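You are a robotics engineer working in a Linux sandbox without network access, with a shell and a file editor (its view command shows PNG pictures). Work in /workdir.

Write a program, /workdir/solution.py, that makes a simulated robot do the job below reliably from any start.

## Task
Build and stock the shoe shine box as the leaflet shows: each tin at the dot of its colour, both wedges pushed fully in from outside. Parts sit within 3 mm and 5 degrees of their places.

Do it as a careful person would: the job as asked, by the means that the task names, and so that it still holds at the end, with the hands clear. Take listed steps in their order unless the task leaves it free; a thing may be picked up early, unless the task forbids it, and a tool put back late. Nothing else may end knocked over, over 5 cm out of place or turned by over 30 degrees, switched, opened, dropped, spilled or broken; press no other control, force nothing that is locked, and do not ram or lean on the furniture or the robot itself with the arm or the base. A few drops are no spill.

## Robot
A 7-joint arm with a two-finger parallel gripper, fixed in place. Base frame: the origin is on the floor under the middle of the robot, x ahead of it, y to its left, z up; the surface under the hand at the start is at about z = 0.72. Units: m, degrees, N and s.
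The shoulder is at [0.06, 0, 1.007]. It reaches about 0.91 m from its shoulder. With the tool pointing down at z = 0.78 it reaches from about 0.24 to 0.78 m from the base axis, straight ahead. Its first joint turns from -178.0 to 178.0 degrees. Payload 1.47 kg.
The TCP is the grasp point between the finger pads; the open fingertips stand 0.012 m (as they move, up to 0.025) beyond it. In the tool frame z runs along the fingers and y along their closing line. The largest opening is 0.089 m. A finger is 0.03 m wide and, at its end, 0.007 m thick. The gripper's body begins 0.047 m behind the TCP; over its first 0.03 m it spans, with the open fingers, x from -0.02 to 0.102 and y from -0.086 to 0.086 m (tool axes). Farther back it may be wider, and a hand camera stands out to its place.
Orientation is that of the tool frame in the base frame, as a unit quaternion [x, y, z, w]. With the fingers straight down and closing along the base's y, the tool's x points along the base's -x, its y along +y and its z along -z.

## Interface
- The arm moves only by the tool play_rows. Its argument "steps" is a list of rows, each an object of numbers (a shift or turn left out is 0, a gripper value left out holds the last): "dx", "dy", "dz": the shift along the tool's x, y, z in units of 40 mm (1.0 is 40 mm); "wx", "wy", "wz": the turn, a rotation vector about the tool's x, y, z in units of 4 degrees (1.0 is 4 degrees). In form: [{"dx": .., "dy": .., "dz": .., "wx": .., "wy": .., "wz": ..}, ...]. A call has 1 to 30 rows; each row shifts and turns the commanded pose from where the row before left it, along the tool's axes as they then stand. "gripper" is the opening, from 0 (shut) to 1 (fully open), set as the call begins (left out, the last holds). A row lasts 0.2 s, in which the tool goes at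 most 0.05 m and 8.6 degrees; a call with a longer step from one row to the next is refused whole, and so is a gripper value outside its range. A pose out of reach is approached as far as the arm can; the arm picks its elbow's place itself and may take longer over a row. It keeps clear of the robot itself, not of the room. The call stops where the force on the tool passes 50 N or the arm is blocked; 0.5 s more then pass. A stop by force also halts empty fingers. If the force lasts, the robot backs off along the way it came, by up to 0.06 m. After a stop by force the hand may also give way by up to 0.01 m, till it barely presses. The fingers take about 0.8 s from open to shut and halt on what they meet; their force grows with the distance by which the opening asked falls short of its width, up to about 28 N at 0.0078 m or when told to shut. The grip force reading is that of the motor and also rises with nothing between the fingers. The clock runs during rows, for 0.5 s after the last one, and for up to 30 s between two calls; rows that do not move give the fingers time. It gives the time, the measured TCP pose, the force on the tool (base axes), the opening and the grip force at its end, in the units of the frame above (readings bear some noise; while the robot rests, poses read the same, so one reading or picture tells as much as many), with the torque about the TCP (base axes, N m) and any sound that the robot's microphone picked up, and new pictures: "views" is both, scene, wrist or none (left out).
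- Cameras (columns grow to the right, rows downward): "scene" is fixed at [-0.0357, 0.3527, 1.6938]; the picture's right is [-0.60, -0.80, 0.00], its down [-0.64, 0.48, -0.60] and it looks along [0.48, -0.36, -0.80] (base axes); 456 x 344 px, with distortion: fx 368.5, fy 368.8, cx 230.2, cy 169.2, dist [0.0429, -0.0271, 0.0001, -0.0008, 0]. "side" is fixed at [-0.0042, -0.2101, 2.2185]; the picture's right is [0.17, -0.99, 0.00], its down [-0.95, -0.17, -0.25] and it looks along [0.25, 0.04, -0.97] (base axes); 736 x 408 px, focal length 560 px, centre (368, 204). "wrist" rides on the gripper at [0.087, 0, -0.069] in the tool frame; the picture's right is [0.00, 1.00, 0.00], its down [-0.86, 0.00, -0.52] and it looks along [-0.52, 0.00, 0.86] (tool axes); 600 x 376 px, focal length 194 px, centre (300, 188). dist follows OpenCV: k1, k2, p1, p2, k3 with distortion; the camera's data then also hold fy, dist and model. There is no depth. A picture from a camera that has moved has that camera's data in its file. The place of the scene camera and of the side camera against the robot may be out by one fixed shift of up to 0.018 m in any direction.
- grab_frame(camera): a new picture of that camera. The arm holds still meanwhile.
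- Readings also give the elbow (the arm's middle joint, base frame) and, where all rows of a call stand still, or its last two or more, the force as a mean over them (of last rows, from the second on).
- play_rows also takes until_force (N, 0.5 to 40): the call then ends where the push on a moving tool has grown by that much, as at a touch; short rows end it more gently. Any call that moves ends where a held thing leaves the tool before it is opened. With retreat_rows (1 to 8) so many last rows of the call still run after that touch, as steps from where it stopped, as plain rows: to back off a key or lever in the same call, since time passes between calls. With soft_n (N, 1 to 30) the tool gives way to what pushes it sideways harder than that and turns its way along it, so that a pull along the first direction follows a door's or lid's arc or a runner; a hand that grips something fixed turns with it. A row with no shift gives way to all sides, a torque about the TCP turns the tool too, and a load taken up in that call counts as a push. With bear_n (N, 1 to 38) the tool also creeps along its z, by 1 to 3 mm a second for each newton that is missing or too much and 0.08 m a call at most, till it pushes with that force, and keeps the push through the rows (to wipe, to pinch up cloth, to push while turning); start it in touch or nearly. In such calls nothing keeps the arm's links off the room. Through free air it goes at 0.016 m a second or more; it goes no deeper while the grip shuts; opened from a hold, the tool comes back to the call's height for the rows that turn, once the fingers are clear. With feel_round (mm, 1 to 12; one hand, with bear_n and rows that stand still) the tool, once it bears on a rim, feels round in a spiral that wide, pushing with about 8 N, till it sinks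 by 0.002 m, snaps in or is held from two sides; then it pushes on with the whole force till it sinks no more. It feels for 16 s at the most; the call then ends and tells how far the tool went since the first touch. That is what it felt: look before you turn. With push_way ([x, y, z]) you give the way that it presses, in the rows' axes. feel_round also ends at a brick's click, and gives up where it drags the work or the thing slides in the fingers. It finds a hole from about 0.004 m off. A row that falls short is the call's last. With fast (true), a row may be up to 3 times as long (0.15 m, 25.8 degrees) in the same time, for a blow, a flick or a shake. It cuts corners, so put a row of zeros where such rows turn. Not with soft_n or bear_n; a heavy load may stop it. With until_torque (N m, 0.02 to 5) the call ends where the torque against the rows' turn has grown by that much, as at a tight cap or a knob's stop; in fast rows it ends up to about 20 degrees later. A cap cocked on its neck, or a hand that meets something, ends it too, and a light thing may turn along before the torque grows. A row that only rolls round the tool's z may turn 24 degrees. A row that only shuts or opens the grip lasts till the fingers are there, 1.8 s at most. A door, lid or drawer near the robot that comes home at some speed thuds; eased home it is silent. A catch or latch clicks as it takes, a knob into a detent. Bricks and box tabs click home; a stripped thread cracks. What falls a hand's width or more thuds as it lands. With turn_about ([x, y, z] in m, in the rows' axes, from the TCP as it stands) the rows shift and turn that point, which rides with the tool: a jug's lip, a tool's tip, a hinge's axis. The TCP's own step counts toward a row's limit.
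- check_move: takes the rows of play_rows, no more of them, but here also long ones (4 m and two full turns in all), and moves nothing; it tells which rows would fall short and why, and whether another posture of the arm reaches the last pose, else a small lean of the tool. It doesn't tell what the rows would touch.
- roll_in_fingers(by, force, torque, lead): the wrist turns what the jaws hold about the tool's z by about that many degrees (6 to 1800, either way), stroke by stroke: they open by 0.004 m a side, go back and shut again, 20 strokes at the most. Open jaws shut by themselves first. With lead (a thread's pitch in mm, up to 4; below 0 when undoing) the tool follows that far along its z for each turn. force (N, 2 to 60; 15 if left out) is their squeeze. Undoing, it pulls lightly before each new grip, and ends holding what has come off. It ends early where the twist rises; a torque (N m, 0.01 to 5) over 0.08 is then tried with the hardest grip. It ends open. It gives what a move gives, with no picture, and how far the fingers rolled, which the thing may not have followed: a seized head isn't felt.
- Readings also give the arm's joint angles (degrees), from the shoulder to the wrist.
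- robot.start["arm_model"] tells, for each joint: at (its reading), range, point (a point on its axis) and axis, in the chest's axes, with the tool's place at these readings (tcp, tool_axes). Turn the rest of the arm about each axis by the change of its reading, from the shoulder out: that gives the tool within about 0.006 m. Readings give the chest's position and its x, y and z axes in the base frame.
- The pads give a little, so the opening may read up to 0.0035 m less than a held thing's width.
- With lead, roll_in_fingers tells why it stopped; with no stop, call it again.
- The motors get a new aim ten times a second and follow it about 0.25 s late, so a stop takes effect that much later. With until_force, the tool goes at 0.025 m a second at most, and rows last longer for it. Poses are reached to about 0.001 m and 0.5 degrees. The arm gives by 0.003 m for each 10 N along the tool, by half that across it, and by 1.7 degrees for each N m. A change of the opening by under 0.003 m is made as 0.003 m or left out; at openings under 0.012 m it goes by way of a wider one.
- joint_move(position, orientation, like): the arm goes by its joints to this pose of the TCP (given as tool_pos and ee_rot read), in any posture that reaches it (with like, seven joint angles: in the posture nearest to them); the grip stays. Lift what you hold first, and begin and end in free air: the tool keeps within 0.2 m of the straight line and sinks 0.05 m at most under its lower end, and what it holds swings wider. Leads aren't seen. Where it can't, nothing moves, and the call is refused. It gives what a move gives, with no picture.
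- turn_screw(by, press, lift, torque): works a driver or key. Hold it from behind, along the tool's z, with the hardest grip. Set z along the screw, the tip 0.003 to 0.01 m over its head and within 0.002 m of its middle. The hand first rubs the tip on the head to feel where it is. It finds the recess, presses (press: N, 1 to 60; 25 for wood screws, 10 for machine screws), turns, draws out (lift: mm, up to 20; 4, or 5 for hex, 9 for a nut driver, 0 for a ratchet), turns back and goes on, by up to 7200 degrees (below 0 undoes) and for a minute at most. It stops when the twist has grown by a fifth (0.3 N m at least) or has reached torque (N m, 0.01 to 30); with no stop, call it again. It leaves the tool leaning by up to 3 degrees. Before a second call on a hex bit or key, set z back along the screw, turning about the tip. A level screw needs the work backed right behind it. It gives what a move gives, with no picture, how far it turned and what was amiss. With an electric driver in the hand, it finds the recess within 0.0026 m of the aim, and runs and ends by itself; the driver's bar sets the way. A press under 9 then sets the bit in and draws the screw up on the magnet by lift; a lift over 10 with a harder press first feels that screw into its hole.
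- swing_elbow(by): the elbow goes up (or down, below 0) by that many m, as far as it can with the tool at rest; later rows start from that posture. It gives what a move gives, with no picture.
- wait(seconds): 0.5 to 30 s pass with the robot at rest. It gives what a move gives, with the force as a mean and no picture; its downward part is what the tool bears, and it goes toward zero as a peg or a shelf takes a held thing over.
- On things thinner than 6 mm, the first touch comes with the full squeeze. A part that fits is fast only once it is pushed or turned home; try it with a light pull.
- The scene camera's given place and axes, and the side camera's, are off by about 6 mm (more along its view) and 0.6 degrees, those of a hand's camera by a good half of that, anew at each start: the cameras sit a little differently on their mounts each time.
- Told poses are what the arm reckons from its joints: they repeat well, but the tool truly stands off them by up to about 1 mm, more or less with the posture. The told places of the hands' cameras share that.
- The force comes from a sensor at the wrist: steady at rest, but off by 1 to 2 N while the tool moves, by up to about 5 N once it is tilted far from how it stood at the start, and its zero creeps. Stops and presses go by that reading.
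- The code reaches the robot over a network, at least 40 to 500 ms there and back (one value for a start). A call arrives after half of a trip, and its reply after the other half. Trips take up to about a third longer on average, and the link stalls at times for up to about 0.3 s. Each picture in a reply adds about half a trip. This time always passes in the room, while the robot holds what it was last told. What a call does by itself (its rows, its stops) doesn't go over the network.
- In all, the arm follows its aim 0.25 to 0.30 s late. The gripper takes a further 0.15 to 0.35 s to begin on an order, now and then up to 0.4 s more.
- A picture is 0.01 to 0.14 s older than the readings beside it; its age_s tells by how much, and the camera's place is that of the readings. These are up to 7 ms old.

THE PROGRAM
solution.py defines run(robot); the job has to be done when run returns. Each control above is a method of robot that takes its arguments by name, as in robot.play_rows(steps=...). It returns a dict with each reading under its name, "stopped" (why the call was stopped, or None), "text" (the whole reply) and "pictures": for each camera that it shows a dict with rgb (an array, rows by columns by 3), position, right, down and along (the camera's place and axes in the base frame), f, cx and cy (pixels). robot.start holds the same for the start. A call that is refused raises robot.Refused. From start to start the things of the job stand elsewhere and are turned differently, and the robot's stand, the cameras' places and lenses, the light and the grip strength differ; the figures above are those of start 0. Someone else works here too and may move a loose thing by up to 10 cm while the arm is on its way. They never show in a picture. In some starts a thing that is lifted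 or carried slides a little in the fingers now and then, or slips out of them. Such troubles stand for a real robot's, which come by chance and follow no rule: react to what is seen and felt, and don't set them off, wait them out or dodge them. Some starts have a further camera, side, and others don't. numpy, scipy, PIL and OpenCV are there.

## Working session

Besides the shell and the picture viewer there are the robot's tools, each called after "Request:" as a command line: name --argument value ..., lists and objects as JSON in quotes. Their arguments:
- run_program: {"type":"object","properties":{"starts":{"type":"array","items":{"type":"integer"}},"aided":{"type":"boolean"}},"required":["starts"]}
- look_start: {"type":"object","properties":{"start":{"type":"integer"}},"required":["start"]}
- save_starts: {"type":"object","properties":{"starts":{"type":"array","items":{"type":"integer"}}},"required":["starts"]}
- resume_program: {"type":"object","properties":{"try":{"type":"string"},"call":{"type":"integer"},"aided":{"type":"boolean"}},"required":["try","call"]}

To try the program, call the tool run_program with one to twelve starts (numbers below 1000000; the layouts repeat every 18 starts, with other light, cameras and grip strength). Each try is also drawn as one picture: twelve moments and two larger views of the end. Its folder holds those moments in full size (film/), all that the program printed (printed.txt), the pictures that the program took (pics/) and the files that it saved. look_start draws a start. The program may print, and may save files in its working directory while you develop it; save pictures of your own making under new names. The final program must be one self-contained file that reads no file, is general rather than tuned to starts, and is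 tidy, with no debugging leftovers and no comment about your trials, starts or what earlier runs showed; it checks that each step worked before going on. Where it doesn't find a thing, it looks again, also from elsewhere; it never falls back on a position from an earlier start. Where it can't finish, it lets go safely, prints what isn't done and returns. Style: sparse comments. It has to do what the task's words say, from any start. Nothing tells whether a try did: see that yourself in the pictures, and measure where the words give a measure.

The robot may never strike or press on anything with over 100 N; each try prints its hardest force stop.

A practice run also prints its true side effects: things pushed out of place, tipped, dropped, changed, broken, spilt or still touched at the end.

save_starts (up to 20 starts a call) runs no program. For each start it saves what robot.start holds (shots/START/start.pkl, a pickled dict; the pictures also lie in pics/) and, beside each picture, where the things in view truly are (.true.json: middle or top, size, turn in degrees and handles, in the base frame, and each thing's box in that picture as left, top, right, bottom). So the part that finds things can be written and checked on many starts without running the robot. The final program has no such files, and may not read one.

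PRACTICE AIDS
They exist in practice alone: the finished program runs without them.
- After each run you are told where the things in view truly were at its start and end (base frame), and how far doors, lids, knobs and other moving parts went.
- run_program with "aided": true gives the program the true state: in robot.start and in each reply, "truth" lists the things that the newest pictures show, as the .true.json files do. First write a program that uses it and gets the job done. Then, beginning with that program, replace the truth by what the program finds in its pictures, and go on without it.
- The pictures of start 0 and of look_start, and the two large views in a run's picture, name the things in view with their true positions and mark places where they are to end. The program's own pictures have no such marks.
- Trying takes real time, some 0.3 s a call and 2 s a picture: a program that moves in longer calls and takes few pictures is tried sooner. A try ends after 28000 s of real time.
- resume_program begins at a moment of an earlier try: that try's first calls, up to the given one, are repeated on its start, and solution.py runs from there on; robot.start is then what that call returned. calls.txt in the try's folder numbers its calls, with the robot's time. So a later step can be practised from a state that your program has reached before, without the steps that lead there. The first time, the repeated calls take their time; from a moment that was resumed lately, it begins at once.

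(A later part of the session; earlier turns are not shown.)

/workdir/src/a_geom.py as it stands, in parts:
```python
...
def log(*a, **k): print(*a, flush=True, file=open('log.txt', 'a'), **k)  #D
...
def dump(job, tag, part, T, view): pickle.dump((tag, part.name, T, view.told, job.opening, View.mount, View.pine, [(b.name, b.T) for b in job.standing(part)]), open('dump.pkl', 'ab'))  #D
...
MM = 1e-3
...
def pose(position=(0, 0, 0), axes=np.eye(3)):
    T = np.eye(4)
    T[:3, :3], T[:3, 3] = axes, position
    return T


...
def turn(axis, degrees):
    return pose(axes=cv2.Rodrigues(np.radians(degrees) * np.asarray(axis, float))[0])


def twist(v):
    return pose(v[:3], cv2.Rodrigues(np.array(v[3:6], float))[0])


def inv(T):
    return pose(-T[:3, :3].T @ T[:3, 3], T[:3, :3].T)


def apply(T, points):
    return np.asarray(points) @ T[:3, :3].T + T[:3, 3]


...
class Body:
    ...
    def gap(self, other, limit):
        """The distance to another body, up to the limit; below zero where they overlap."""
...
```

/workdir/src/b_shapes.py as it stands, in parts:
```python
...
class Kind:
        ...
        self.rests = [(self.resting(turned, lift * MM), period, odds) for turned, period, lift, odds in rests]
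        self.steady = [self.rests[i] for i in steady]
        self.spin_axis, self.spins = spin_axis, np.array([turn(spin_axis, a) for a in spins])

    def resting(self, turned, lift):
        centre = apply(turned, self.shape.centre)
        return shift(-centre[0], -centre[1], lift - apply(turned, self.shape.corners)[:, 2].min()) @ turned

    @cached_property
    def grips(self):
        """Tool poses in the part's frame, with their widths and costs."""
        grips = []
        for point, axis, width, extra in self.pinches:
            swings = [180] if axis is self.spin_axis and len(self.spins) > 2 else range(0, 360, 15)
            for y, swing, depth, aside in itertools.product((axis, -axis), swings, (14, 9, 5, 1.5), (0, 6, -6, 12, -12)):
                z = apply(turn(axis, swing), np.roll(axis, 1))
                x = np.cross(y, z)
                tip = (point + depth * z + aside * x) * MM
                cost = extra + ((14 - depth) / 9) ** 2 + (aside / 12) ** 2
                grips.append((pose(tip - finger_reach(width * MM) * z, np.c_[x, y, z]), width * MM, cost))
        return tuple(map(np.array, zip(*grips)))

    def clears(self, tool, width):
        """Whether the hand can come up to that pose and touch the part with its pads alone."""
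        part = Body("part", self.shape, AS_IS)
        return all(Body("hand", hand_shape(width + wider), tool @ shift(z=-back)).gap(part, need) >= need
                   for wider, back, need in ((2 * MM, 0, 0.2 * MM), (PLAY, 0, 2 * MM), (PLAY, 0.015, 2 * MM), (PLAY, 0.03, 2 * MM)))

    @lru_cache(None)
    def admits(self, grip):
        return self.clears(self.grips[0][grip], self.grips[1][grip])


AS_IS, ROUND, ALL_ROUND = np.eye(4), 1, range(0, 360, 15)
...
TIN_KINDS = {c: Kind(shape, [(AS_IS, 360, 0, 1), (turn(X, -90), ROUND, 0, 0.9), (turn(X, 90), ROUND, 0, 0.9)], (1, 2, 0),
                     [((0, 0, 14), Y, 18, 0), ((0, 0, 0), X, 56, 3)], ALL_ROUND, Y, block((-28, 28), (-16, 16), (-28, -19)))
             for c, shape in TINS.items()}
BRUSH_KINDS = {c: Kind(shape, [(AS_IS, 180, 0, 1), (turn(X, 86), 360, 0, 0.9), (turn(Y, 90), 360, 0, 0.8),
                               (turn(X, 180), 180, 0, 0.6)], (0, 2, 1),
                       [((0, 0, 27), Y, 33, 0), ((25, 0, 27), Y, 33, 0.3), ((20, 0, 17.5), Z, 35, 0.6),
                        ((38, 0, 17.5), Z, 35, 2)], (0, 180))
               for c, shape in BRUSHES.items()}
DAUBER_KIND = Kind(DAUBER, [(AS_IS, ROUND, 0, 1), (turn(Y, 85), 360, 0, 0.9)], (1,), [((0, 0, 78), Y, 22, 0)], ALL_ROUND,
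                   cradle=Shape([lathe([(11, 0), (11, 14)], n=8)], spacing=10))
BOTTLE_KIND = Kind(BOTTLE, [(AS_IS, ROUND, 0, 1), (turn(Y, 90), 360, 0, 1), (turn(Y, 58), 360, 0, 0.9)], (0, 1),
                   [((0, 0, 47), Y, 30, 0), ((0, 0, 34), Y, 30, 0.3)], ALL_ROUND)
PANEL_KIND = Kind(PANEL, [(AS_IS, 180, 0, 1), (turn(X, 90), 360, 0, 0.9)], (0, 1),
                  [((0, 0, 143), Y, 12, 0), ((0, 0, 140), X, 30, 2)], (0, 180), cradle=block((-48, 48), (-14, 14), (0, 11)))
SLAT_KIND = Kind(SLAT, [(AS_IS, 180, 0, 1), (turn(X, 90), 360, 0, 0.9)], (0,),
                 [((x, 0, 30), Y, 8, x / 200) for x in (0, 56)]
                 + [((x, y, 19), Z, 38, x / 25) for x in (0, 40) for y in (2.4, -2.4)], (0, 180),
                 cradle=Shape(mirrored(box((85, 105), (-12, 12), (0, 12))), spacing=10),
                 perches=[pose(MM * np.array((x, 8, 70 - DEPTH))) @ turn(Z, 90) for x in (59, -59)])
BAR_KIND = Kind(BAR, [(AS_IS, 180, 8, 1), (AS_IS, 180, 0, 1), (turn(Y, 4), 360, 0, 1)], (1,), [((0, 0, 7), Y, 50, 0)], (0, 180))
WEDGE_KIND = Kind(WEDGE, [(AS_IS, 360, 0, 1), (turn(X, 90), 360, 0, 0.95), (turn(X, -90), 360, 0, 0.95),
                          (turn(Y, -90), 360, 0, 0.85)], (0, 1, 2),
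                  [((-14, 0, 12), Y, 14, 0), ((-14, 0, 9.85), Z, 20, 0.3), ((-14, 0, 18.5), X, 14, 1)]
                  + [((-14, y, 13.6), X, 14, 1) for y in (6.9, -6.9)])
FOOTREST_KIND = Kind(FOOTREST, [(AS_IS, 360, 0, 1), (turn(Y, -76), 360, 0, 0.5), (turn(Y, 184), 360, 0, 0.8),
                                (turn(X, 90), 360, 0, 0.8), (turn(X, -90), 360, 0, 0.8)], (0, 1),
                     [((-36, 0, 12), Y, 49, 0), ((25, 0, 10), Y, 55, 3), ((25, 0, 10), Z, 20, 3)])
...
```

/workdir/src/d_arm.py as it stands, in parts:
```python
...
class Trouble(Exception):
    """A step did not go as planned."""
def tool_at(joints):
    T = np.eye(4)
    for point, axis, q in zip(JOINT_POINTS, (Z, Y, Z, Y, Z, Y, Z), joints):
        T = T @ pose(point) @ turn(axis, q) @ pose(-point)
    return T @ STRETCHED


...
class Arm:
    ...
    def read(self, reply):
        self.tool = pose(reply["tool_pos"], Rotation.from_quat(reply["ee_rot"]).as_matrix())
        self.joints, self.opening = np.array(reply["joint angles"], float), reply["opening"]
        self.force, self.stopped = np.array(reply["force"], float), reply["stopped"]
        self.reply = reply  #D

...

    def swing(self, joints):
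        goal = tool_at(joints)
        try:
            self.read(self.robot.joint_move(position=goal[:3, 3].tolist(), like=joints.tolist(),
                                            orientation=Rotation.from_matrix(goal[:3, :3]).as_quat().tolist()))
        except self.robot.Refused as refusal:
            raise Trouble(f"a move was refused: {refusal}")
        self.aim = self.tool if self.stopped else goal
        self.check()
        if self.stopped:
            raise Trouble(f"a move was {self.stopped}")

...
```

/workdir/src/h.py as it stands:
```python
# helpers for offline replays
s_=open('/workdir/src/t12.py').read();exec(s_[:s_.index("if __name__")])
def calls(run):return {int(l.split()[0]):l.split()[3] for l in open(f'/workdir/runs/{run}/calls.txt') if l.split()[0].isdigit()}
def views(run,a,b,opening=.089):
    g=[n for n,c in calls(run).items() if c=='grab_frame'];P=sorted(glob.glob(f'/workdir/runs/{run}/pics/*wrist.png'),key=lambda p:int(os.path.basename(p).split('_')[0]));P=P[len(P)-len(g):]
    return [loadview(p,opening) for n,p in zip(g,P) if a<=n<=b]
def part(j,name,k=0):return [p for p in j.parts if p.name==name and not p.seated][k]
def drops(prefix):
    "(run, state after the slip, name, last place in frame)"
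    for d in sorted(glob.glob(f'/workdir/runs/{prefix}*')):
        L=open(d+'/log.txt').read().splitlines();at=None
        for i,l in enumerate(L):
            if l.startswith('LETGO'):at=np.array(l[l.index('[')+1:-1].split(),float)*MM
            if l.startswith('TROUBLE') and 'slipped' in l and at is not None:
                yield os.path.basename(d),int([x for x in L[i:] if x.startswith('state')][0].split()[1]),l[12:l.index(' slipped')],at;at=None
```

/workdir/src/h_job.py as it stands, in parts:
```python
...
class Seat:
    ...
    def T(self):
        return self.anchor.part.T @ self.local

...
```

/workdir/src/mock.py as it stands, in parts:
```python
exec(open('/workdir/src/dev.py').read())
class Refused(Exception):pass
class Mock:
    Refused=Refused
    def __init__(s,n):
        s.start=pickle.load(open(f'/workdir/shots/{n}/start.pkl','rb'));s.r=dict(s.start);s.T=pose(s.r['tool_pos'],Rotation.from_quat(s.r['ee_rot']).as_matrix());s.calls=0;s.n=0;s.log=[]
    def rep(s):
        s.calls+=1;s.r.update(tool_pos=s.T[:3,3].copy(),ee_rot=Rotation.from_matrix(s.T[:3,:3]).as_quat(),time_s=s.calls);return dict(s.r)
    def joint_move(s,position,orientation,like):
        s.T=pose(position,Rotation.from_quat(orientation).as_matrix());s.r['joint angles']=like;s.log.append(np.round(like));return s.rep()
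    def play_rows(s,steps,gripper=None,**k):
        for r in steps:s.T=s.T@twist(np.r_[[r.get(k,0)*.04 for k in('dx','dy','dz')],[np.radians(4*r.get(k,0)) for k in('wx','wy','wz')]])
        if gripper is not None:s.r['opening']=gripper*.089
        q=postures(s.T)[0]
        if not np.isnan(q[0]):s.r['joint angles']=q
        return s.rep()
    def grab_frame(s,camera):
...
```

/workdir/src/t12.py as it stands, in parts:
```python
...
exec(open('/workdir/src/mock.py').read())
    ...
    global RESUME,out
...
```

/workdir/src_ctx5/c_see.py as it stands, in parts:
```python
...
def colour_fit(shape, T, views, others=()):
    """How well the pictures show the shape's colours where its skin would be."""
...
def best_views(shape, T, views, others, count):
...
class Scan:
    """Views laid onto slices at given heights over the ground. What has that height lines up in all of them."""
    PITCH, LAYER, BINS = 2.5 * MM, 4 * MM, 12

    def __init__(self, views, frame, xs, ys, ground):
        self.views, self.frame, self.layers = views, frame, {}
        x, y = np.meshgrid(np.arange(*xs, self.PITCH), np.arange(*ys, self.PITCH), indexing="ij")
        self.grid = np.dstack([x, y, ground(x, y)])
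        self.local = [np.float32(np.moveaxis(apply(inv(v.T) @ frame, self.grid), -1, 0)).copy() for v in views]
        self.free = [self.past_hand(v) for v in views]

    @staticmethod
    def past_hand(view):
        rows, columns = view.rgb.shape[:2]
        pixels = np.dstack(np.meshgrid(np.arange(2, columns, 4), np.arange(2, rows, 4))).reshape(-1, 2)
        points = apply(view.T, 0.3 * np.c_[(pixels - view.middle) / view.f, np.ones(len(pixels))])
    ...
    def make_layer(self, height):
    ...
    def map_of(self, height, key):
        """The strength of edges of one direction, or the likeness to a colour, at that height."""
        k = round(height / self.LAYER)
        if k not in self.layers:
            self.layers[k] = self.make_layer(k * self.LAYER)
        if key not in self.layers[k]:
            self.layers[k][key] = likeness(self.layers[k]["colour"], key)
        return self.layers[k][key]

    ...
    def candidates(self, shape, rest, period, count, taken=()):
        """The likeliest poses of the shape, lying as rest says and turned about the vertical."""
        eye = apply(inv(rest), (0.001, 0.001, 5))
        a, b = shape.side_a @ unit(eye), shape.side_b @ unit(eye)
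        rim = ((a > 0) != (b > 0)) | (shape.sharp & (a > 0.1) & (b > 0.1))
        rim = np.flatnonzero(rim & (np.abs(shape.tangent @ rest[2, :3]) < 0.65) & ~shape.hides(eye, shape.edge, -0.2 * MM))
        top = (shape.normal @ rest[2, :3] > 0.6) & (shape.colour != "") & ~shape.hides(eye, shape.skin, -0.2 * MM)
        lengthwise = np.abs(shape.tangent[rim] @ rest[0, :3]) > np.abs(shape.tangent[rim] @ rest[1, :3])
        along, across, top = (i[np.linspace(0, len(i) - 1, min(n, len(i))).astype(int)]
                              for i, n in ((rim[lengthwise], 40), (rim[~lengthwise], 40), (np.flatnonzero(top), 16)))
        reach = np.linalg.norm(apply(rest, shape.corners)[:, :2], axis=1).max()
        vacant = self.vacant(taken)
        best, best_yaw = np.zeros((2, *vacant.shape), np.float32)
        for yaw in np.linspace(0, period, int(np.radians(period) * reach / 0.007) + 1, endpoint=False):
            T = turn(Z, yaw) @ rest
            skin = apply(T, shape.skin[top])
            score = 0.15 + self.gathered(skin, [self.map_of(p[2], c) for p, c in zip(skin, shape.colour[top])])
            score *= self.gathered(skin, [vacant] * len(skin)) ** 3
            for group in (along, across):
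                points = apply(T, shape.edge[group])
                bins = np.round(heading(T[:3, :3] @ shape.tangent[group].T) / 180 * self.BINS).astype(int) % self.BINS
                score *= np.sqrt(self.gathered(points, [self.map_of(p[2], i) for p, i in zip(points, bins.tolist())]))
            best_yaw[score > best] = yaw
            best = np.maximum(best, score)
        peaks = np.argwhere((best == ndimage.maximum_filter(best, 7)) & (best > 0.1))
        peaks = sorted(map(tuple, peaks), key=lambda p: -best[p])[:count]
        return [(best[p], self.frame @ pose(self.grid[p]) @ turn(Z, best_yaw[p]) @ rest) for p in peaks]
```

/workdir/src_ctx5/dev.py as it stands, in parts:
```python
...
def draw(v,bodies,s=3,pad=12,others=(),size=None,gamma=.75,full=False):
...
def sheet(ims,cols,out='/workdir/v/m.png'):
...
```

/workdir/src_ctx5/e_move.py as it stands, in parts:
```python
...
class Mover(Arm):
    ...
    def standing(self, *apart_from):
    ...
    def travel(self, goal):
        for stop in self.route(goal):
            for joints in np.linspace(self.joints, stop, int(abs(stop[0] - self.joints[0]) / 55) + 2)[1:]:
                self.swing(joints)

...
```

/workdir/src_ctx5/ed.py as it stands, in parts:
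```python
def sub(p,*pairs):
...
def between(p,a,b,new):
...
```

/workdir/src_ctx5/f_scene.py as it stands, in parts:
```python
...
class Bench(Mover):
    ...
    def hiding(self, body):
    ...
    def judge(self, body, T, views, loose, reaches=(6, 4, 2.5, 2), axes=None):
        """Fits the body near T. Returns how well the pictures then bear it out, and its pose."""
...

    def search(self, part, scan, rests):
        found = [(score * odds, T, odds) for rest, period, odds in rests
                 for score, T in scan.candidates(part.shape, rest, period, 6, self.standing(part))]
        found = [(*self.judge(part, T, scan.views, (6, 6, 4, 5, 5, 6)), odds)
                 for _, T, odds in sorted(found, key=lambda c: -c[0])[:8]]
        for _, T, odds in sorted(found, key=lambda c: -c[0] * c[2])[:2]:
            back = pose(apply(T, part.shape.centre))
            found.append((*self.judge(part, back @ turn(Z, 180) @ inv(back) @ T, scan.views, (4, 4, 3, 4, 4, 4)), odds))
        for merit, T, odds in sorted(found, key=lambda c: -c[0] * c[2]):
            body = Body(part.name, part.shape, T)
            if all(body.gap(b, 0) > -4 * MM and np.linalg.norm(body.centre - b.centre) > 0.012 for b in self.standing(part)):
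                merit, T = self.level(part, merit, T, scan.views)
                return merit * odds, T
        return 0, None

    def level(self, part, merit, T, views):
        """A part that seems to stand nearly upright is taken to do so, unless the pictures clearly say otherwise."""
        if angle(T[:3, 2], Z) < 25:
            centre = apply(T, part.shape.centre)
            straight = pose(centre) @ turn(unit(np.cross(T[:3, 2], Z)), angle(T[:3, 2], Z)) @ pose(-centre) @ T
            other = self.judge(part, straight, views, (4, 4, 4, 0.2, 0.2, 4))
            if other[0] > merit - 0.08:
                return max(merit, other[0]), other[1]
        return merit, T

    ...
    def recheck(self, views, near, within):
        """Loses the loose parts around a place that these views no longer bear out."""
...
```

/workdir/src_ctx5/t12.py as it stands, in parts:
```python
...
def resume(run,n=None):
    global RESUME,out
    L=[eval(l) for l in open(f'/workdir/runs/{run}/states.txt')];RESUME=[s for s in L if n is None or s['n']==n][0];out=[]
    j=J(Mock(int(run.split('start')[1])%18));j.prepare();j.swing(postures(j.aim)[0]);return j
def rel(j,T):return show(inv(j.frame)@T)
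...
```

```bash
cd /workdir; export OMP_NUM_THREADS=1 OPENBLAS_NUM_THREADS=1; cp -r src src_ctx6; python - <<'E'
exec(open('/workdir/src/ed.py').read())
sub('d_arm.py','''    def swing(self, joints):
        goal = tool_at(joints)
''','''    def swing(self, joints, halvings=3):
        goal = tool_at(joints)
''','''            raise Trouble(f"a move was refused: {refusal}")
''','''            log('refused', halvings, self.joints, joints, refusal)  #D
            if not halvings:
                raise Trouble(f"a move was refused: {refusal}")
            self.swing((self.joints + joints) / 2, halvings - 1)
            return self.swing(joints, halvings - 1)
''')
sub('e_move.py','''            for joints in np.linspace(self.joints, stop, int(abs(stop[0] - self.joints[0]) / 55) + 2)[1:]:
''','''            legs = int((np.abs(stop - self.joints) / (55, 90, 90, 90, 70, 90, 120)).max()) + 1
            for joints in np.linspace(self.joints, stop, legs + 1)[1:]:
''')
E
cat src/ed.py; cat > src/t14.py <<'E'
exec(open('/workdir/src/h.py').read())
for i,d in enumerate(drops('017')):print(i,d[0][-2:],d[1],d[2],(d[3]*1e3).round(),end=' | ')
E
python src/t14.py; python src/t18.py 017 | cut -c1-420
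```

```text
def sub(p,*pairs):
    p='/workdir/src/'+p;s=open(p).read()
    for a,b in zip(pairs[::2],pairs[1::2]):
        assert a in s,(p,a);s=s.replace(a,b)
    open(p,'w').write(s)
def between(p,a,b,new):
    p='/workdir/src/'+p;s=open(p).read();i=s.index(a);j=s.index(b,i) if b else len(s);open(p,'w').write(s[:i]+new+s[j:])
0 72 392 top bar [164.  -1. 177.] | 1 72 516 footrest [-142.   98.  126.] | 2 73 78 brown tin [128. 336. 155.] | 3 73 633 end panel [ 75. 235. 162.] | 4 73 877 top bar [163.  -0. 178.] | 5 74 418 slat [  6. 201. 117.] | 6 74 571 wedge [ -93. -247.  119.] | 7 77 78 brown tin [132. 336. 144.] | 8 77 180 black brush [  41. -353.  115.] | 9 77 254 bottle [ -3. -80. 119.] | 10 77 298 bottle [ -14. -365.  120.] | 11 77 321 dauber [ 133. -360.  170.] | 12 77 725 footrest [-34. 327. 118.] | 13 79 54 black tin [ 42. 335. 166.] | 14 79 161 red tin [ 42. 394. 122.] | 15 79 354 bottle [ -96. -326.  136.] | 16 79 424 dauber [ 123. -357.  157.] | 17 79 913 slat [   8. -201.  189.] | 18 79 1153 wedge [-118.  -67.  108.] | 19 79 1186 footrest [-97. 398. 157.] | 20 82 59 black tin [ 41. 335. 149.] | 21 82 126 brown tin [133. 335. 174.] | 22 82 273 black brush [-108. -441.  122.] | 23 82 395 beige brush [ 151. -491.  105.] | 24 82 1337 slat [   9. -202.  170.] | 25 82 1490 top bar [163.   0. 118.] | 26 82 1536 wedge [-129.  162.  151.] | 27 83 170 black brush [  27. -485.  172.] | 28 83 282 bottle [ 116. -308.  170.] | 29 83 418 end panel [  34. -178.  185.] | 30 85 532 footrest [-97. 393. 176.] | 31 86 85 brown tin [133. 334. 156.] | 32 86 292 bottle [ -30. -252.  140.] | 33 86 337 bottle [ 136. -423.  172.] | 34 86 384 dauber [ 128. -361.  183.] | 35 86 456 end panel [ 73. 229. 165.] | 36 86 835 wedge [-118.  243.  119.] | 37 89 85 black tin [ 37. 335. 124.] |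 38 89 269 black brush [ 147. -439.  147.] | 39 89 387 dauber [ 128. -356.  160.] | 40 89 709 slat [  11. -200.  147.] | 41 89 832 wedge [ -45. -268.  152.] | 42 89 1034 footrest [-129.  416.  106.] | start72 put | 
  DROP top bar [164. -1. 177.] | T:top bar slipped@377 | F top bar 0.88 (163 -1 -14 0 0 -89) | 
  DROP footrest [-142. 98. 126.] | T:footrest slipped@501 | F footrest 0 (-140 108 -21 -0 -0 -85)
start73 
  DROP brown tin [128. 336. 155.] | T:brown tin slipped@61 | ?brown tin 0.48 False | F brown tin 0.46 (130 372 9 -0 0 -11) | T:brown tin does not sit in its plac@104 | T:brown tin was not found@161 | STEPFAILED the brown tin was | T:beige brush does not sit in its pl@390 | put | 
  DROP end panel [ 75. 235. 162.] | T:end panel slipped@618 | F end panel 0.72 (41 217 1 4 129 121) | ?brown tin 0.41 False | put | 
  DROP top bar [163. -0. 178.] | T:top bar slipped@862 | F top bar 0.88 (163 -0 -14 -0 -0 -90) | ?brown tin 0.42 False | put
start74 T:no grip gets black tin to its plac@36 | put | T:fingers missed black tin@131 | F black tin 0.75 (39 334 4 -0 0 0) | 
  DROP slat [ 6. 201. 117.] | T:slat slipped@402 | ?slat 0.44 False | F slat 0.44 (5 201 -8 104 -0 0) | T:no grip gets slat to its place@470 | rescue slat False | STEPFAILED no grip gets the  | put | 
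  DROP wedge [ -93. -247. 119.] | T:wedge slipped@555 | F wedge 0.76 (-94 -244 -22 0 0 17)
start77 
  DROP brown tin [132. 336. 144.] | T:brown tin slipped@61 | F brown tin 0.79 (83 325 8 -0 0 0) | 
  DROP black brush [ 41. -353. 115.] | T:black brush slipped@164 | F black brush 0 (42 -354 -21 -0 0 -70) | 
  DROP bottle [ -3. -80. 119.] | T:bottle slipped@239 | F bottle 0.89 (8 -74 -0 0 0 1) | F bottle 0.73 (15 -296 -6 -7 91 7) | T:no grip gets bottle to its place@304 | 
  DROP dauber [ 133. -360. 170.] | T:dauber slipped@306 | ?dauber 0.27 False | T:dauber was not found@348 | STEPFAILED the dauber was no | put | 
  DROP footrest [-34. 327. 118.] | T:footrest slipped@709 | F footrest 0.93 (-32 312 -21 -0 0 89) | ?dauber 0.21 False
start79 
  DROP black tin [ 42. 335. 166.] | T:black tin slipped@37 | F black tin 0.55 (39 294 -2 0 126 126) | put | T:a move was refused: it found no wa@60 | 
  DROP red tin [ 42. 394. 122.] | T:red tin slipped@144 | F red tin 0.86 (-7 392 6 0 -1 -169) | T:beige brush slipped@293 | F beige brush 0.82 (17 -319 -21 -0 -0 13) | 
  DROP bottle [ -96. -326. 136.] | T:bottle slipped@339 | F bottle 0.91 (-93 -327 -22 -0 -0 -1) | 
  DROP dauber [ 123. -357. 157.] | T:dauber slipped@407 | F dauber 0.66 (111 -349 -16 -101 31 111) | put | T:dauber does not go in@430 | T:dauber is not where it was@639 | F dauber 0 (-154 -299 -17 61 65 -69) | 
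  DROP slat [ 8. -201. 189.] | T:slat slipped@897 | F slat 0.79 (17 -204 -3 8 -130 -114) | T:no grip gets slat to its place@946 | rescue slat False | STEPFAILED no grip gets the  | T:wedge slipped@986 | F wedge 0.63 (-13 254 -19 -0 -0 54) | T:wedge does not sit in its place@1008 | F wedge 0.83 (9 288 -22 0 0 75) | 
  DROP wedge [-118. -67. 108.] | T:wedge slipped@1137 | F wedge 0.72 (-108 -74 -14 70 74 68) | T:no grip gets wedge to its place@1159 | rescue wedge False | STEPFAILED no grip gets the  | 
  DROP footrest [-97. 398. 157.] | T:footrest slipped@1169 | F footrest 0.88 (-111 403 -21 0 -0 -24) | rescue wedge False | T:no grip gets wedge to its place@1215 | STEPFAILED no grip gets the 
start82 F beige brush 0 (149 -471 -14 85 4 4) | 
  DROP black tin [ 41. 335. 149.] | T:black tin slipped@42 | F red tin 0.51 (38 447 -18 -1 127 -126) | F black tin 0.67 (40 385 -3 1 -129 122) | put | 
  DROP brown tin [133. 335. 174.] | T:brown tin slipped@109 | F brown tin 0.75 (84 334 9 0 -0 -0) | T:no grip gets red tin to its place@156 | T:hand met something on its way@183 | rescue red tin True | put | 
  DROP black brush [-108. -441. 122.] | T:black brush slipped@258 | F black brush 0 (-111 -433 -22 0 0 5) | T:no grip gets beige brush to its pl@303 | rescue beige brush True | 
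  DROP beige brush [ 151. -491. 105.] | T:beige brush slipped@378 | F beige brush 0.78 (143 -474 -30 0 -0 -9) | T:a move was refused: it found no wa@401 | put | F beige brush 0 (100 -476 -15 83 -9 -9) | F beige brush 0.72 (100 -475 -14 86 -8 -10) | rescue beige brush True | F beige brush 0 (-20 -414 -20 0 -0 -2) | T:beige brush does not go in@488 | put | STEPFAILED the beige brush d | 
  DROP slat [ 9. -202. 170.] | T:slat slipped@1321 | ?slat 0.39 False | F slat 0.54 (7 199 -19 -0 0 179) | F slat 0.39 (13 -190 -19 0 0 -178) | T:slat is not where it was@1411 | F slat 0.48 (31 200 -19 -0 -0 -179) | T:no grip gets slat to its place@1449 | rescue slat False | rescue slat True | T:slat is not where it was@1455 | F slat 0.76 (11 198 -14 -0 -0 -0) | T:no grip gets slat to its place@1470 | rescue slat Fal
  DROP top bar [163. 0. 118.] | T:top bar slipped@1474 | F top bar 0.83 (164 0 -13 0 0 -90) | 
  DROP wedge [-129. 162. 151.] | T:wedge slipped@1519 | F wedge 0.76 (-137 146 -12 84 36 30) | put
start83 F black brush 0.59 (28 -466 -14 92 2 0) | 
  DROP black brush [ 27. -485. 172.] | T:black brush slipped@152 | F black brush 0.72 (47 -413 -6 13 -117 -124) | put | T:a move was refused: it found no wa@176 | ?black brush 0.4 False | F black brush 0 (-35 -599 -49 -0 -0 -89) | T:no grip gets black brush to its pl@241 | 
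  DROP bottle [ 116. -308. 170.] | T:bottle slipped@266 | F bottle 0.75 (107 -328 -7 106 32 -108) | rescue black brush False | T:no grip gets black brush to its pl@366 | STEPFAILED no grip gets the  | 
  DROP end panel [ 34. -178. 185.] | T:end panel slipped@403 | ?end panel 0.21 False | T:end panel was not found@446 | STEPFAILED the end panel was
start85 F beige brush 0.85 (-127 -443 -21 -0 0 -20) | F dauber 0.62 (132 -359 -23 0 0 0) | put | 
  DROP footrest [-97. 393. 176.] | T:footrest slipped@517 | F footrest 0.89 (-73 399 -21 0 -0 -162)
start86 F red brush 0.63 (-76 -581 -26 2 0 95) | 
  DROP brown tin [133. 334. 156.] | T:brown tin slipped@68 | F blue tin 0.77 (133 438 -12 -0 -128 125) | F brown tin 0.79 (133 382 -3 1 -127 126) | put | 
  DROP bottle [ -30. -252. 140.] | T:bottle slipped@276 | F bottle 0.91 (-32 -251 -22 0 -0 -179) | 
  DROP bottle [ 136. -423. 172.] | F bottle 0.91 (135 -422 -22 -0 -0 2) | 
  DROP dauber [ 128. -361. 183.] | T:dauber slipped@367 | F dauber 0.59 (117 -358 0 2 100 -2) | put | 
  DROP end panel [ 73. 229. 165.] | T:end panel slipped@441 | F end panel 0.75 (65 224 -22 -0 -0 0) | T:end panel does not go in@462 | put | F end panel 0 (47 223 -22 0 -0 -179) | 
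  DROP wedge [-118. 243. 119.] | T:wedge slipped@818 | F wedge 0.61 (-86 144 -23 0 0 -94) | T:fingers missed wedge@841 | F wedge 0.67 (53 241 -26 -0 -0 -178) | T:wedge is not where it was@858 | ?wedge 0.38 False | T:wedge was not found@917 | STEPFAILED the wedge was not
start89 F end panel 0.71 (93 -259 -21 -0 0 0) | F red brush 0.67 (-67 -581 -21 9 3 95) | F bottle 0 (-91 -319 -21 -0 0 177) | F red tin 0.75 (35 395 5 0 0 0) | F dauber 0.59 (134 -358 -22 0 -0 179) | 
  DROP black tin [ 37. 335. 124.] | T:black tin slipped@68 | F red tin 0.52 (35 462 -22 81 -1 0) | F black tin 0.72 (36 387 -3 -88 1 2) | put | F black tin 0.72 (-137 -395 7 0 0 -0) | F red tin 0.92 (-152 123 6 0 -0 -122) | 
  DROP black brush [ 147. -439. 147.] | T:black brush slipped@253 | F black brush 0.72 (146 -439 -21 -0 0 84) | 
  DROP dauber [ 128. -356. 160.] | T:dauber slipped@370 | F dauber 0.63 (120 -352 -14 122 1 -131) | T:dauber does not sit in its place@393 | ?dauber 0.44 False | F dauber 0.38 (-72 -108 5 5 83 -6) | put | 
  DROP slat [ 11. -200. 147.] | T:slat slipped@692 | F slat 0.77 (13 -196 -14 0 -2 1) | 
  DROP wedge [ -45. -268. 152.] | T:wedge slipped@816 | F wedge 0.67 (104 -106 -23 -0 0 54) | T:wedge is not where it was@838 | F wedge 0.55 (-70 -183 -14 79 57 51) | T:no grip gets wedge to its place@849 | rescue wedge True | T:hand met something on its way@851 | put | F wedge 0.58 (-79 -324 -19 0 0 64) | F wedge 0.58 (-73 -318 -20 -0 -0 63) | STEPFAILED the hand met some | 
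  DROP footrest [-129. 416. 106.] | T:footrest slipped@1016 | F footrest 0.86 (-138 402 -20 0 0 53) | T:hand met something on its way@1040 | put | F footrest 0 (-102 374 -21 -0 0 39) | STEPFAILED the hand met some | F footrest 0 (-30 297 -16 4 -3 11) | T:hand met something on its way@1228 | put
```

```bash
cd /workdir; export OMP_NUM_THREADS=1 OPENBLAS_NUM_THREADS=1; python - <<'E'
exec(open('/workdir/src/ed.py').read())
sub('b_shapes.py','''    @cached_property
    def grips(self):
''','''    @cached_property
    def leans(self):
        """The ways in which it can lie on or against other things, told like the rests."""
        corners, kept = self.shape.corners - self.shape.centre, []
        turns = [turn(X, roll) @ turn(Y, pitch) for pitch in range(-90, 91, 3) for roll in range(0, 360, 6)]
        turns = [turn(Y, pitch) @ turn(X, roll) for pitch in range(-90, 91, 3) for roll in range(0, 360, 6)]
        ups = np.array([T[2, :3] for T in turns])
        depths = (corners @ -ups.T).max(0)
        near = np.any([(ups @ rest[2, :3] > 0.7) & (depths < apply(rest, self.shape.centre)[2] + 0.045) for rest, *_ in self.rests], axis=0)
        for i in sorted(np.flatnonzero(near), key=lambda i: depths[i]):
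            heights = corners @ (self.spins[:, :3, :3] @ ups[i]).T
            if all(np.abs(heights.T - corners @ ups[k]).max(1).min() > min(0.014, self.shape.radius / 3) for k in kept):
                kept.append(i)
        return [(self.resting(turns[i], lift * MM), 360, 0.9) for i in kept for lift in (4, 16, 30, 45)]

    @cached_property
    def grips(self):
''')
E
cat > src/t14.py <<'E'
exec(open('/workdir/src/h.py').read())
for n,k in dict(tin=TIN_KINDS['red'],brush=BRUSH_KINDS['red'],d=DAUBER_KIND,b=BOTTLE_KIND,p=PANEL_KIND,s=SLAT_KIND,bar=BAR_KIND,w=WEDGE_KIND,f=FOOTREST_KIND).items():
    t=time.time();L=k.leans;t=time.time()-t
    print(n,len(L)//4,round(t,2),sum(int(2*np.pi*np.linalg.norm(apply(r,k.shape.corners)[:,:2],axis=1).max()/.007) for r,*_ in L))
E
python src/t14.py
```

```text
tin 7 0.27 692
brush 32 0.56 5580
d 6 0.19 976
b 6 0.21 776
p 58 0.34 21420
s 17 0.16 9616
bar 15 0.16 8888
w 35 0.36 2836
f 80 0.72 19076
```

```bash
cd /workdir; export OMP_NUM_THREADS=1 OPENBLAS_NUM_THREADS=1; python - <<'E'
exec(open('/workdir/src/ed.py').read())
sub('b_shapes.py','''        turns = [turn(X, roll) @ turn(Y, pitch) for pitch in range(-90, 91, 3) for roll in range(0, 360, 6)]
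''','','''for lift in (4, 16, 30, 45)]''','''for lift in (4, 16, 30, 44)]''')
sub('c_see.py','''    PITCH, LAYER, BINS = 2.5 * MM, 4 * MM, 12

    def __init__(self, views, frame, xs, ys, ground):
        self.views, self.frame, self.layers = views, frame, {}
        x, y = np.meshgrid(np.arange(*xs, self.PITCH), np.arange(*ys, self.PITCH), indexing="ij")
''','''    BINS = 12

    def __init__(self, views, frame, xs, ys, ground, pitch=2.5 * MM):
        self.views, self.frame, self.pitch, self.layers = views, frame, pitch, {}
        x, y = np.meshgrid(np.arange(*xs, pitch), np.arange(*ys, pitch), indexing="ij")
''','round(height / self.LAYER)','round(height / (1.6 * self.pitch))','make_layer(k * self.LAYER)','make_layer(k * 1.6 * self.pitch)','self.PITCH','self.pitch',
'''reach / 0.007) + 1''','''reach / (2.8 * self.pitch)) + 1''')
between('f_scene.py','    def search(self','    def level(','''    def plausible(self, part, T):
        """Whether a loose part can lie so: on something, and inside nothing but the plate's holes and the cradles."""
        body, solid = Body(part.name, part.shape, T), self.standing(part, self.plate)
        gaps = [body.gap(b, 0.01) for b in solid + self.fixtures[1:3]]
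        return (min(gaps) > -0.005 and all(np.linalg.norm(body.centre - b.centre) > 0.012 for b in solid)
                and min(gaps + [body.gap(b, 0.01) for b in self.cradles + [self.plate]]) < 0.007)

    def search(self, part, scan, rests, count=8):
        """The merit and the pose of the best match for the part, if it lies in one of these ways."""
        def tried(T, odds, loose=(6, 6, 4, 5, 5, 6)):
            merit, T = self.judge(part, T, scan.views, loose)
            return merit, T, odds

        def ranked(found):
            return sorted(found, key=lambda c: -c[0] * c[2])

        peaks, found = [], []
        for score, T, odds in ranked((*c, odds) for rest, period, odds in rests
                                     for c in scan.candidates(part.shape, rest, period, 6, self.standing(part))):
            centre = apply(T, part.shape.centre)
            if len(peaks) < count and sum(np.linalg.norm(centre - peak) < 0.025 for peak in peaks) < count / 2:
                peaks.append(centre)
                found.append(tried(T, odds))
        for _, T, odds in ranked(found)[:count // 4]:
            middle = pose(apply(T, part.shape.centre))
            found += [tried(T, odds), tried(middle @ turn(Z, 180) @ inv(middle) @ T, odds, (4, 4, 3, 4, 4, 4))]
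        for merit, T, odds in ranked(found):
            if self.plausible(part, T):
                merit, T = self.level(part, merit, T, scan.views)
                return merit * odds, T
        return 0, None

''')
E
cat > src/t19.py <<'E'
# offline: usual vs leaning search on the local views after each induced drop
exec(open('/workdir/src/h.py').read())
log=lambda *a,**k:None
D=list(drops('017'));ims=[]
for i in map(int,sys.argv[1:]):
    run,n,name,at=D[i];j=resume(run,n);p=[p for p in j.parts if p.name==name and p.T is None][0]
    V=views(run,n,n+14,0)[:3];x,y=at[:2];reg=(x-.2,x+.2),(y-.2,y+.2)
    t=time.time();j.recheck(V,apply(j.frame,(x,y,0)),.2)
    a=j.search(p,Scan(V,j.frame,*reg,j.ground),p.kind.rests,12);t1=time.time()
    b=j.search(p,Scan(V,j.frame,*reg,lambda x,y:0*x-.031,np.clip(p.shape.radius/18,.0025,.0045)),p.kind.leans,24)
    f=lambda c:'%.2f %s'%(c[0],c[1] is not None and '%s up %s'%((apply(inv(j.frame)@c[1],p.shape.centre)*1e3).round(),c[1][2,:3].round(2)))
    print(i,run[-2:],name,len(V),'|',f(a),'|',f(b),'| %.0f %.0f s'%(t1-t,time.time()-t1),flush=True)
    for c in (a,b):
        B=Body('',p.shape,c[1]) if c[1] is not None else None
        ims.append(draw(best_views(p.shape,c[1],V,j.hiding(p),1)[0],[B],size=(200,200),pad=15) if B else np.zeros((200,200,3),'u1'))
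sheet(ims,8,'/workdir/v/m%s.png'%sys.argv[1])
E
(python src/t19.py 2 5 11 17 24 29 41 23 27 36 10 34 > v/o1.txt 2>&1 &  python src/t19.py 0 1 3 6 7 8 9 13 14 16 18 40 39 37 > v/o2.txt 2>&1; wait); cat v/o1.txt v/o2.txt
```

```text
2 73 brown tin 3 | 0.50 [131. 373.   8.] up [0. 0. 1.] | 0.42 [131. 370.  12.] up [-0.62  0.08  0.78] | 1 3 s
5 74 slat 3 | 0.41 [-12. 183. -14.] up [-0.    0.97 -0.25] | 0.72 [ 11. 183. -10.] up [ 0.    0.87 -0.5 ] | 2 8 s
11 77 dauber 3 | 0.36 [ 114. -348.   30.] up [-0.  0.  1.] | 0.50 [  72. -166.    8.] up [-0.97  0.18  0.14] | 1 3 s
17 79 slat 3 | 0.77 [  15. -185.   -7.] up [ 0.02  0.99 -0.15] | 0.77 [  15. -185.   -7.] up [ 0.02  0.99 -0.15] | 1 7 s
24 82 slat 3 | 0.45 [   4. -193.    0.] up [-0.1  -0.02  0.99] | 0.63 [  13. -183.   -8.] up [-0.    0.9  -0.44] | 1 7 s
29 83 end panel 3 | 0.17 [   1. -104.   76.] up [-0. -0.  1.] | 0.18 [  35. -132.   44.] up [0.1  0.63 0.77] | 2 16 s
41 89 wedge 3 | 0.79 [  97. -120.  -11.] up [-0.  0.  1.] | 0.70 [  99. -108.  -13.] up [-0.25  0.41  0.88] | 1 6 s
23 82 beige brush 3 | 0.78 [ 143. -474.  -13.] up [-0.  0.  1.] | 0.70 [ 143. -474.  -13.] up [-0.  0.  1.] | 1 8 s
27 83 black brush 3 | 0.66 [  44. -395.   -8.] up [-0.01  0.99  0.15] | 0.66 [  44. -395.   -8.] up [-0.01  0.99  0.15] | 2 8 s
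36 86 wedge 3 | 0.66 [-88. 143. -14.] up [-0. -0.  1.] | 0.36 [ 53. 390.  -6.] up [ 0.79 -0.61 -0.03] | 1 6 s
10 77 bottle 3 | 0.72 [  53. -290.   -7.] up [-1.   -0.   -0.01] | 0.66 [  53. -290.   -7.] up [-0.99  0.11 -0.02] | 1 4 s
34 86 dauber 3 | 0.65 [ 165. -361.   -8.] up [-0.96  0.   -0.28] | 0.66 [ 165. -361.   -7.] up [-0.91  0.31 -0.28] | 1 3 s
0 72 top bar 3 | 0.88 [163.  -2.  -3.] up [-0. -0.  1.] | 0.79 [163.  -2.  -3.] up [-0. -0.  1.] | 2 8 s
1 72 footrest 3 | 0.90 [-141.  108.   -9.] up [0. 0. 1.] | 0.76 [-141.  109.  -15.] up [-0. -0. -1.] | 2 16 s
3 73 end panel 3 | 0.73 [ 46. 294.  -4.] up [ 0.    1.   -0.06] | 0.73 [ 46. 294.  -4.] up [-0.    1.   -0.06] | 2 15 s
6 74 wedge 3 | 0.76 [ -94. -245.  -13.] up [-0.  0.  1.] | 0.68 [ -94. -245.  -13.] up [-0.  0.  1.] | 1 6 s
7 77 brown tin 3 | 0.78 [ 84. 326.   9.] up [-0. -0.  1.] | 0.71 [ 83. 326.   9.] up [-0.63 -0.01  0.78] | 1 3 s
8 77 black brush 3 | 0.59 [  41. -355.   -2.] up [-0.  0.  1.] | 0.69 [  43. -354.   -4.] up [-0. -0.  1.] | 1 8 s
9 77 bottle 3 | 0.89 [  9. -74.  39.] up [ 0. -0.  1.] | 0.80 [  9. -74.  39.] up [-0. -0.  1.] | 1 4 s
numpy/linalg/_linalg.py:2431: RuntimeWarning: invalid value encountered in det
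  r = _umath_linalg.det(a, signature=signature)
Traceback (most recent call last):
  File "/workdir/src/t19.py", line 6, in <module>
    run,n,name,at=D[i];j=resume(run,n);p=[p for p in j.parts if p.name==name and p.T is None][0]
                         ~~~~~~^^^^^^^
  File "<string>", line 7, in resume
  File "/workdir/src/d_arm.py", line 97, in swing
    orientation=Rotation.from_matrix(goal[:3, :3]).as_quat().tolist()))
                ~~~~~~~~~~~~~~~~~~~~^^^^^^^^^^^^^^
  File "scipy/spatial/transform/_rotation.pyx", line 1159, in scipy.spatial.transform._rotation.Rotation.from_matrix
numpy.linalg.LinAlgError: SVD did not converge
```

View /workdir/v/m2.png

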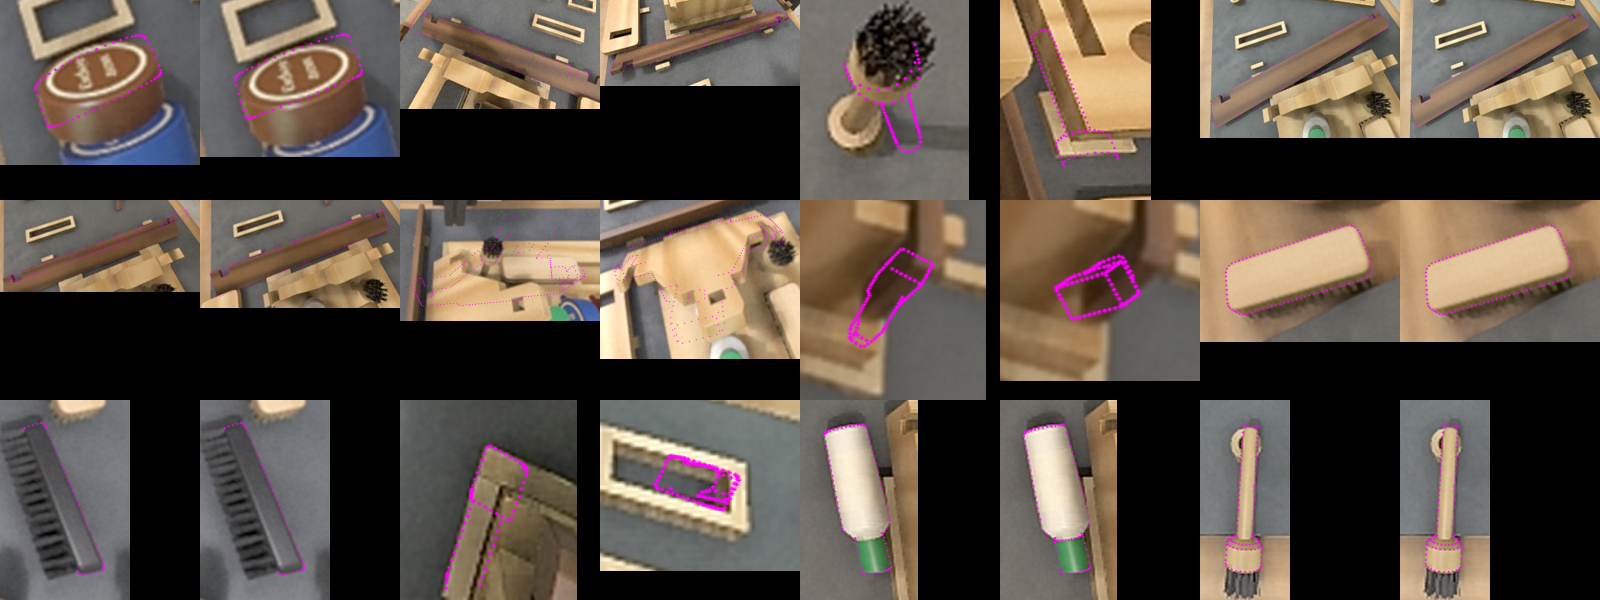

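```bash
cd /workdir; export OMP_NUM_THREADS=1 OPENBLAS_NUM_THREADS=1; sed -i 's/j.swing(postures(j.aim)\[0\]);return j/q=postures(j.aim)[0];np.isnan(q[0]) or j.swing(q);return j/' src/t12.py; cat > src/t14.py <<'E'
exec(open('/workdir/src/h.py').read())
log=lambda *a,**k:None
D=list(drops('017'));ims=[];rng=np.random.default_rng(0);R={}
for i,c in ((2,(131,373,6)),(11,(125,-352,25)),(29,(35,-140,50)),(41,(-70,-183,-14))):
    run,n,name,at=D[i];j=resume(run,n);p=[p for p in j.parts if p.name==name and p.T is None][0]
    V=views(run,n,n+14,0)[:3];F=[]
    for k in range(500):
        base={2:AS_IS,11:AS_IS,29:turn(Z,0)@turn(X,50),41:AS_IS}[i]
        r=Rotation.random(random_state=rng).as_matrix() if i in(2,41) else twist(np.r_[0,0,0,rng.normal(0,.25,3)])[:3,:3]
        T=j.frame@pose(MM*(np.array(c)+rng.normal(0,8 if i==29 else 3,3)),r@base[:3,:3])@pose(-p.shape.centre)
        F.append(j.judge(p,T,V,(6,6,6,10,10,10)))
    for _ in range(3):
        F=sorted(F,key=lambda c:-c[0])[:12];F+=[j.judge(p,T@pose(p.shape.centre)@twist(rng.normal(0,1,6)*[.002,.002,.002,.05,.05,.05])@pose(-p.shape.centre),V,(6,6,6,10,10,10)) for _,T in F*4]
    m,T=max(F,key=lambda c:c[0]);R[i]=T
    print(i,name,round(m,2),(apply(inv(j.frame)@T,p.shape.centre)*1e3).round(),T[2,:3].round(2),j.plausible(p,T),len(best_views(p.shape,T,V,j.hiding(p),4)),round(colour_fit(p.shape,T,V,j.hiding(p)),2))
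    ims+=[draw(v,[Body('',p.shape,T)],size=(260,220),pad=20) for v in V]
pickle.dump(R,open('v/true17.pkl','wb'));sheet(ims,6)
E
python src/t14.py
```

```text
2 brown tin 0.74 [131. 376.   6.] [ 0.63 -0.54 -0.56] False 3 0.4
11 dauber 0.72 [ 120. -353.   32.] [ 0.22 -0.23  0.95] True 3 0.58
29 end panel 0.24 [  30. -149.   38.] [0.02 0.59 0.81] False 3 0.67
41 wedge 0.82 [ -62. -187.  -16.] [-0.41 -0.02 -0.91] True 3 0.64
```

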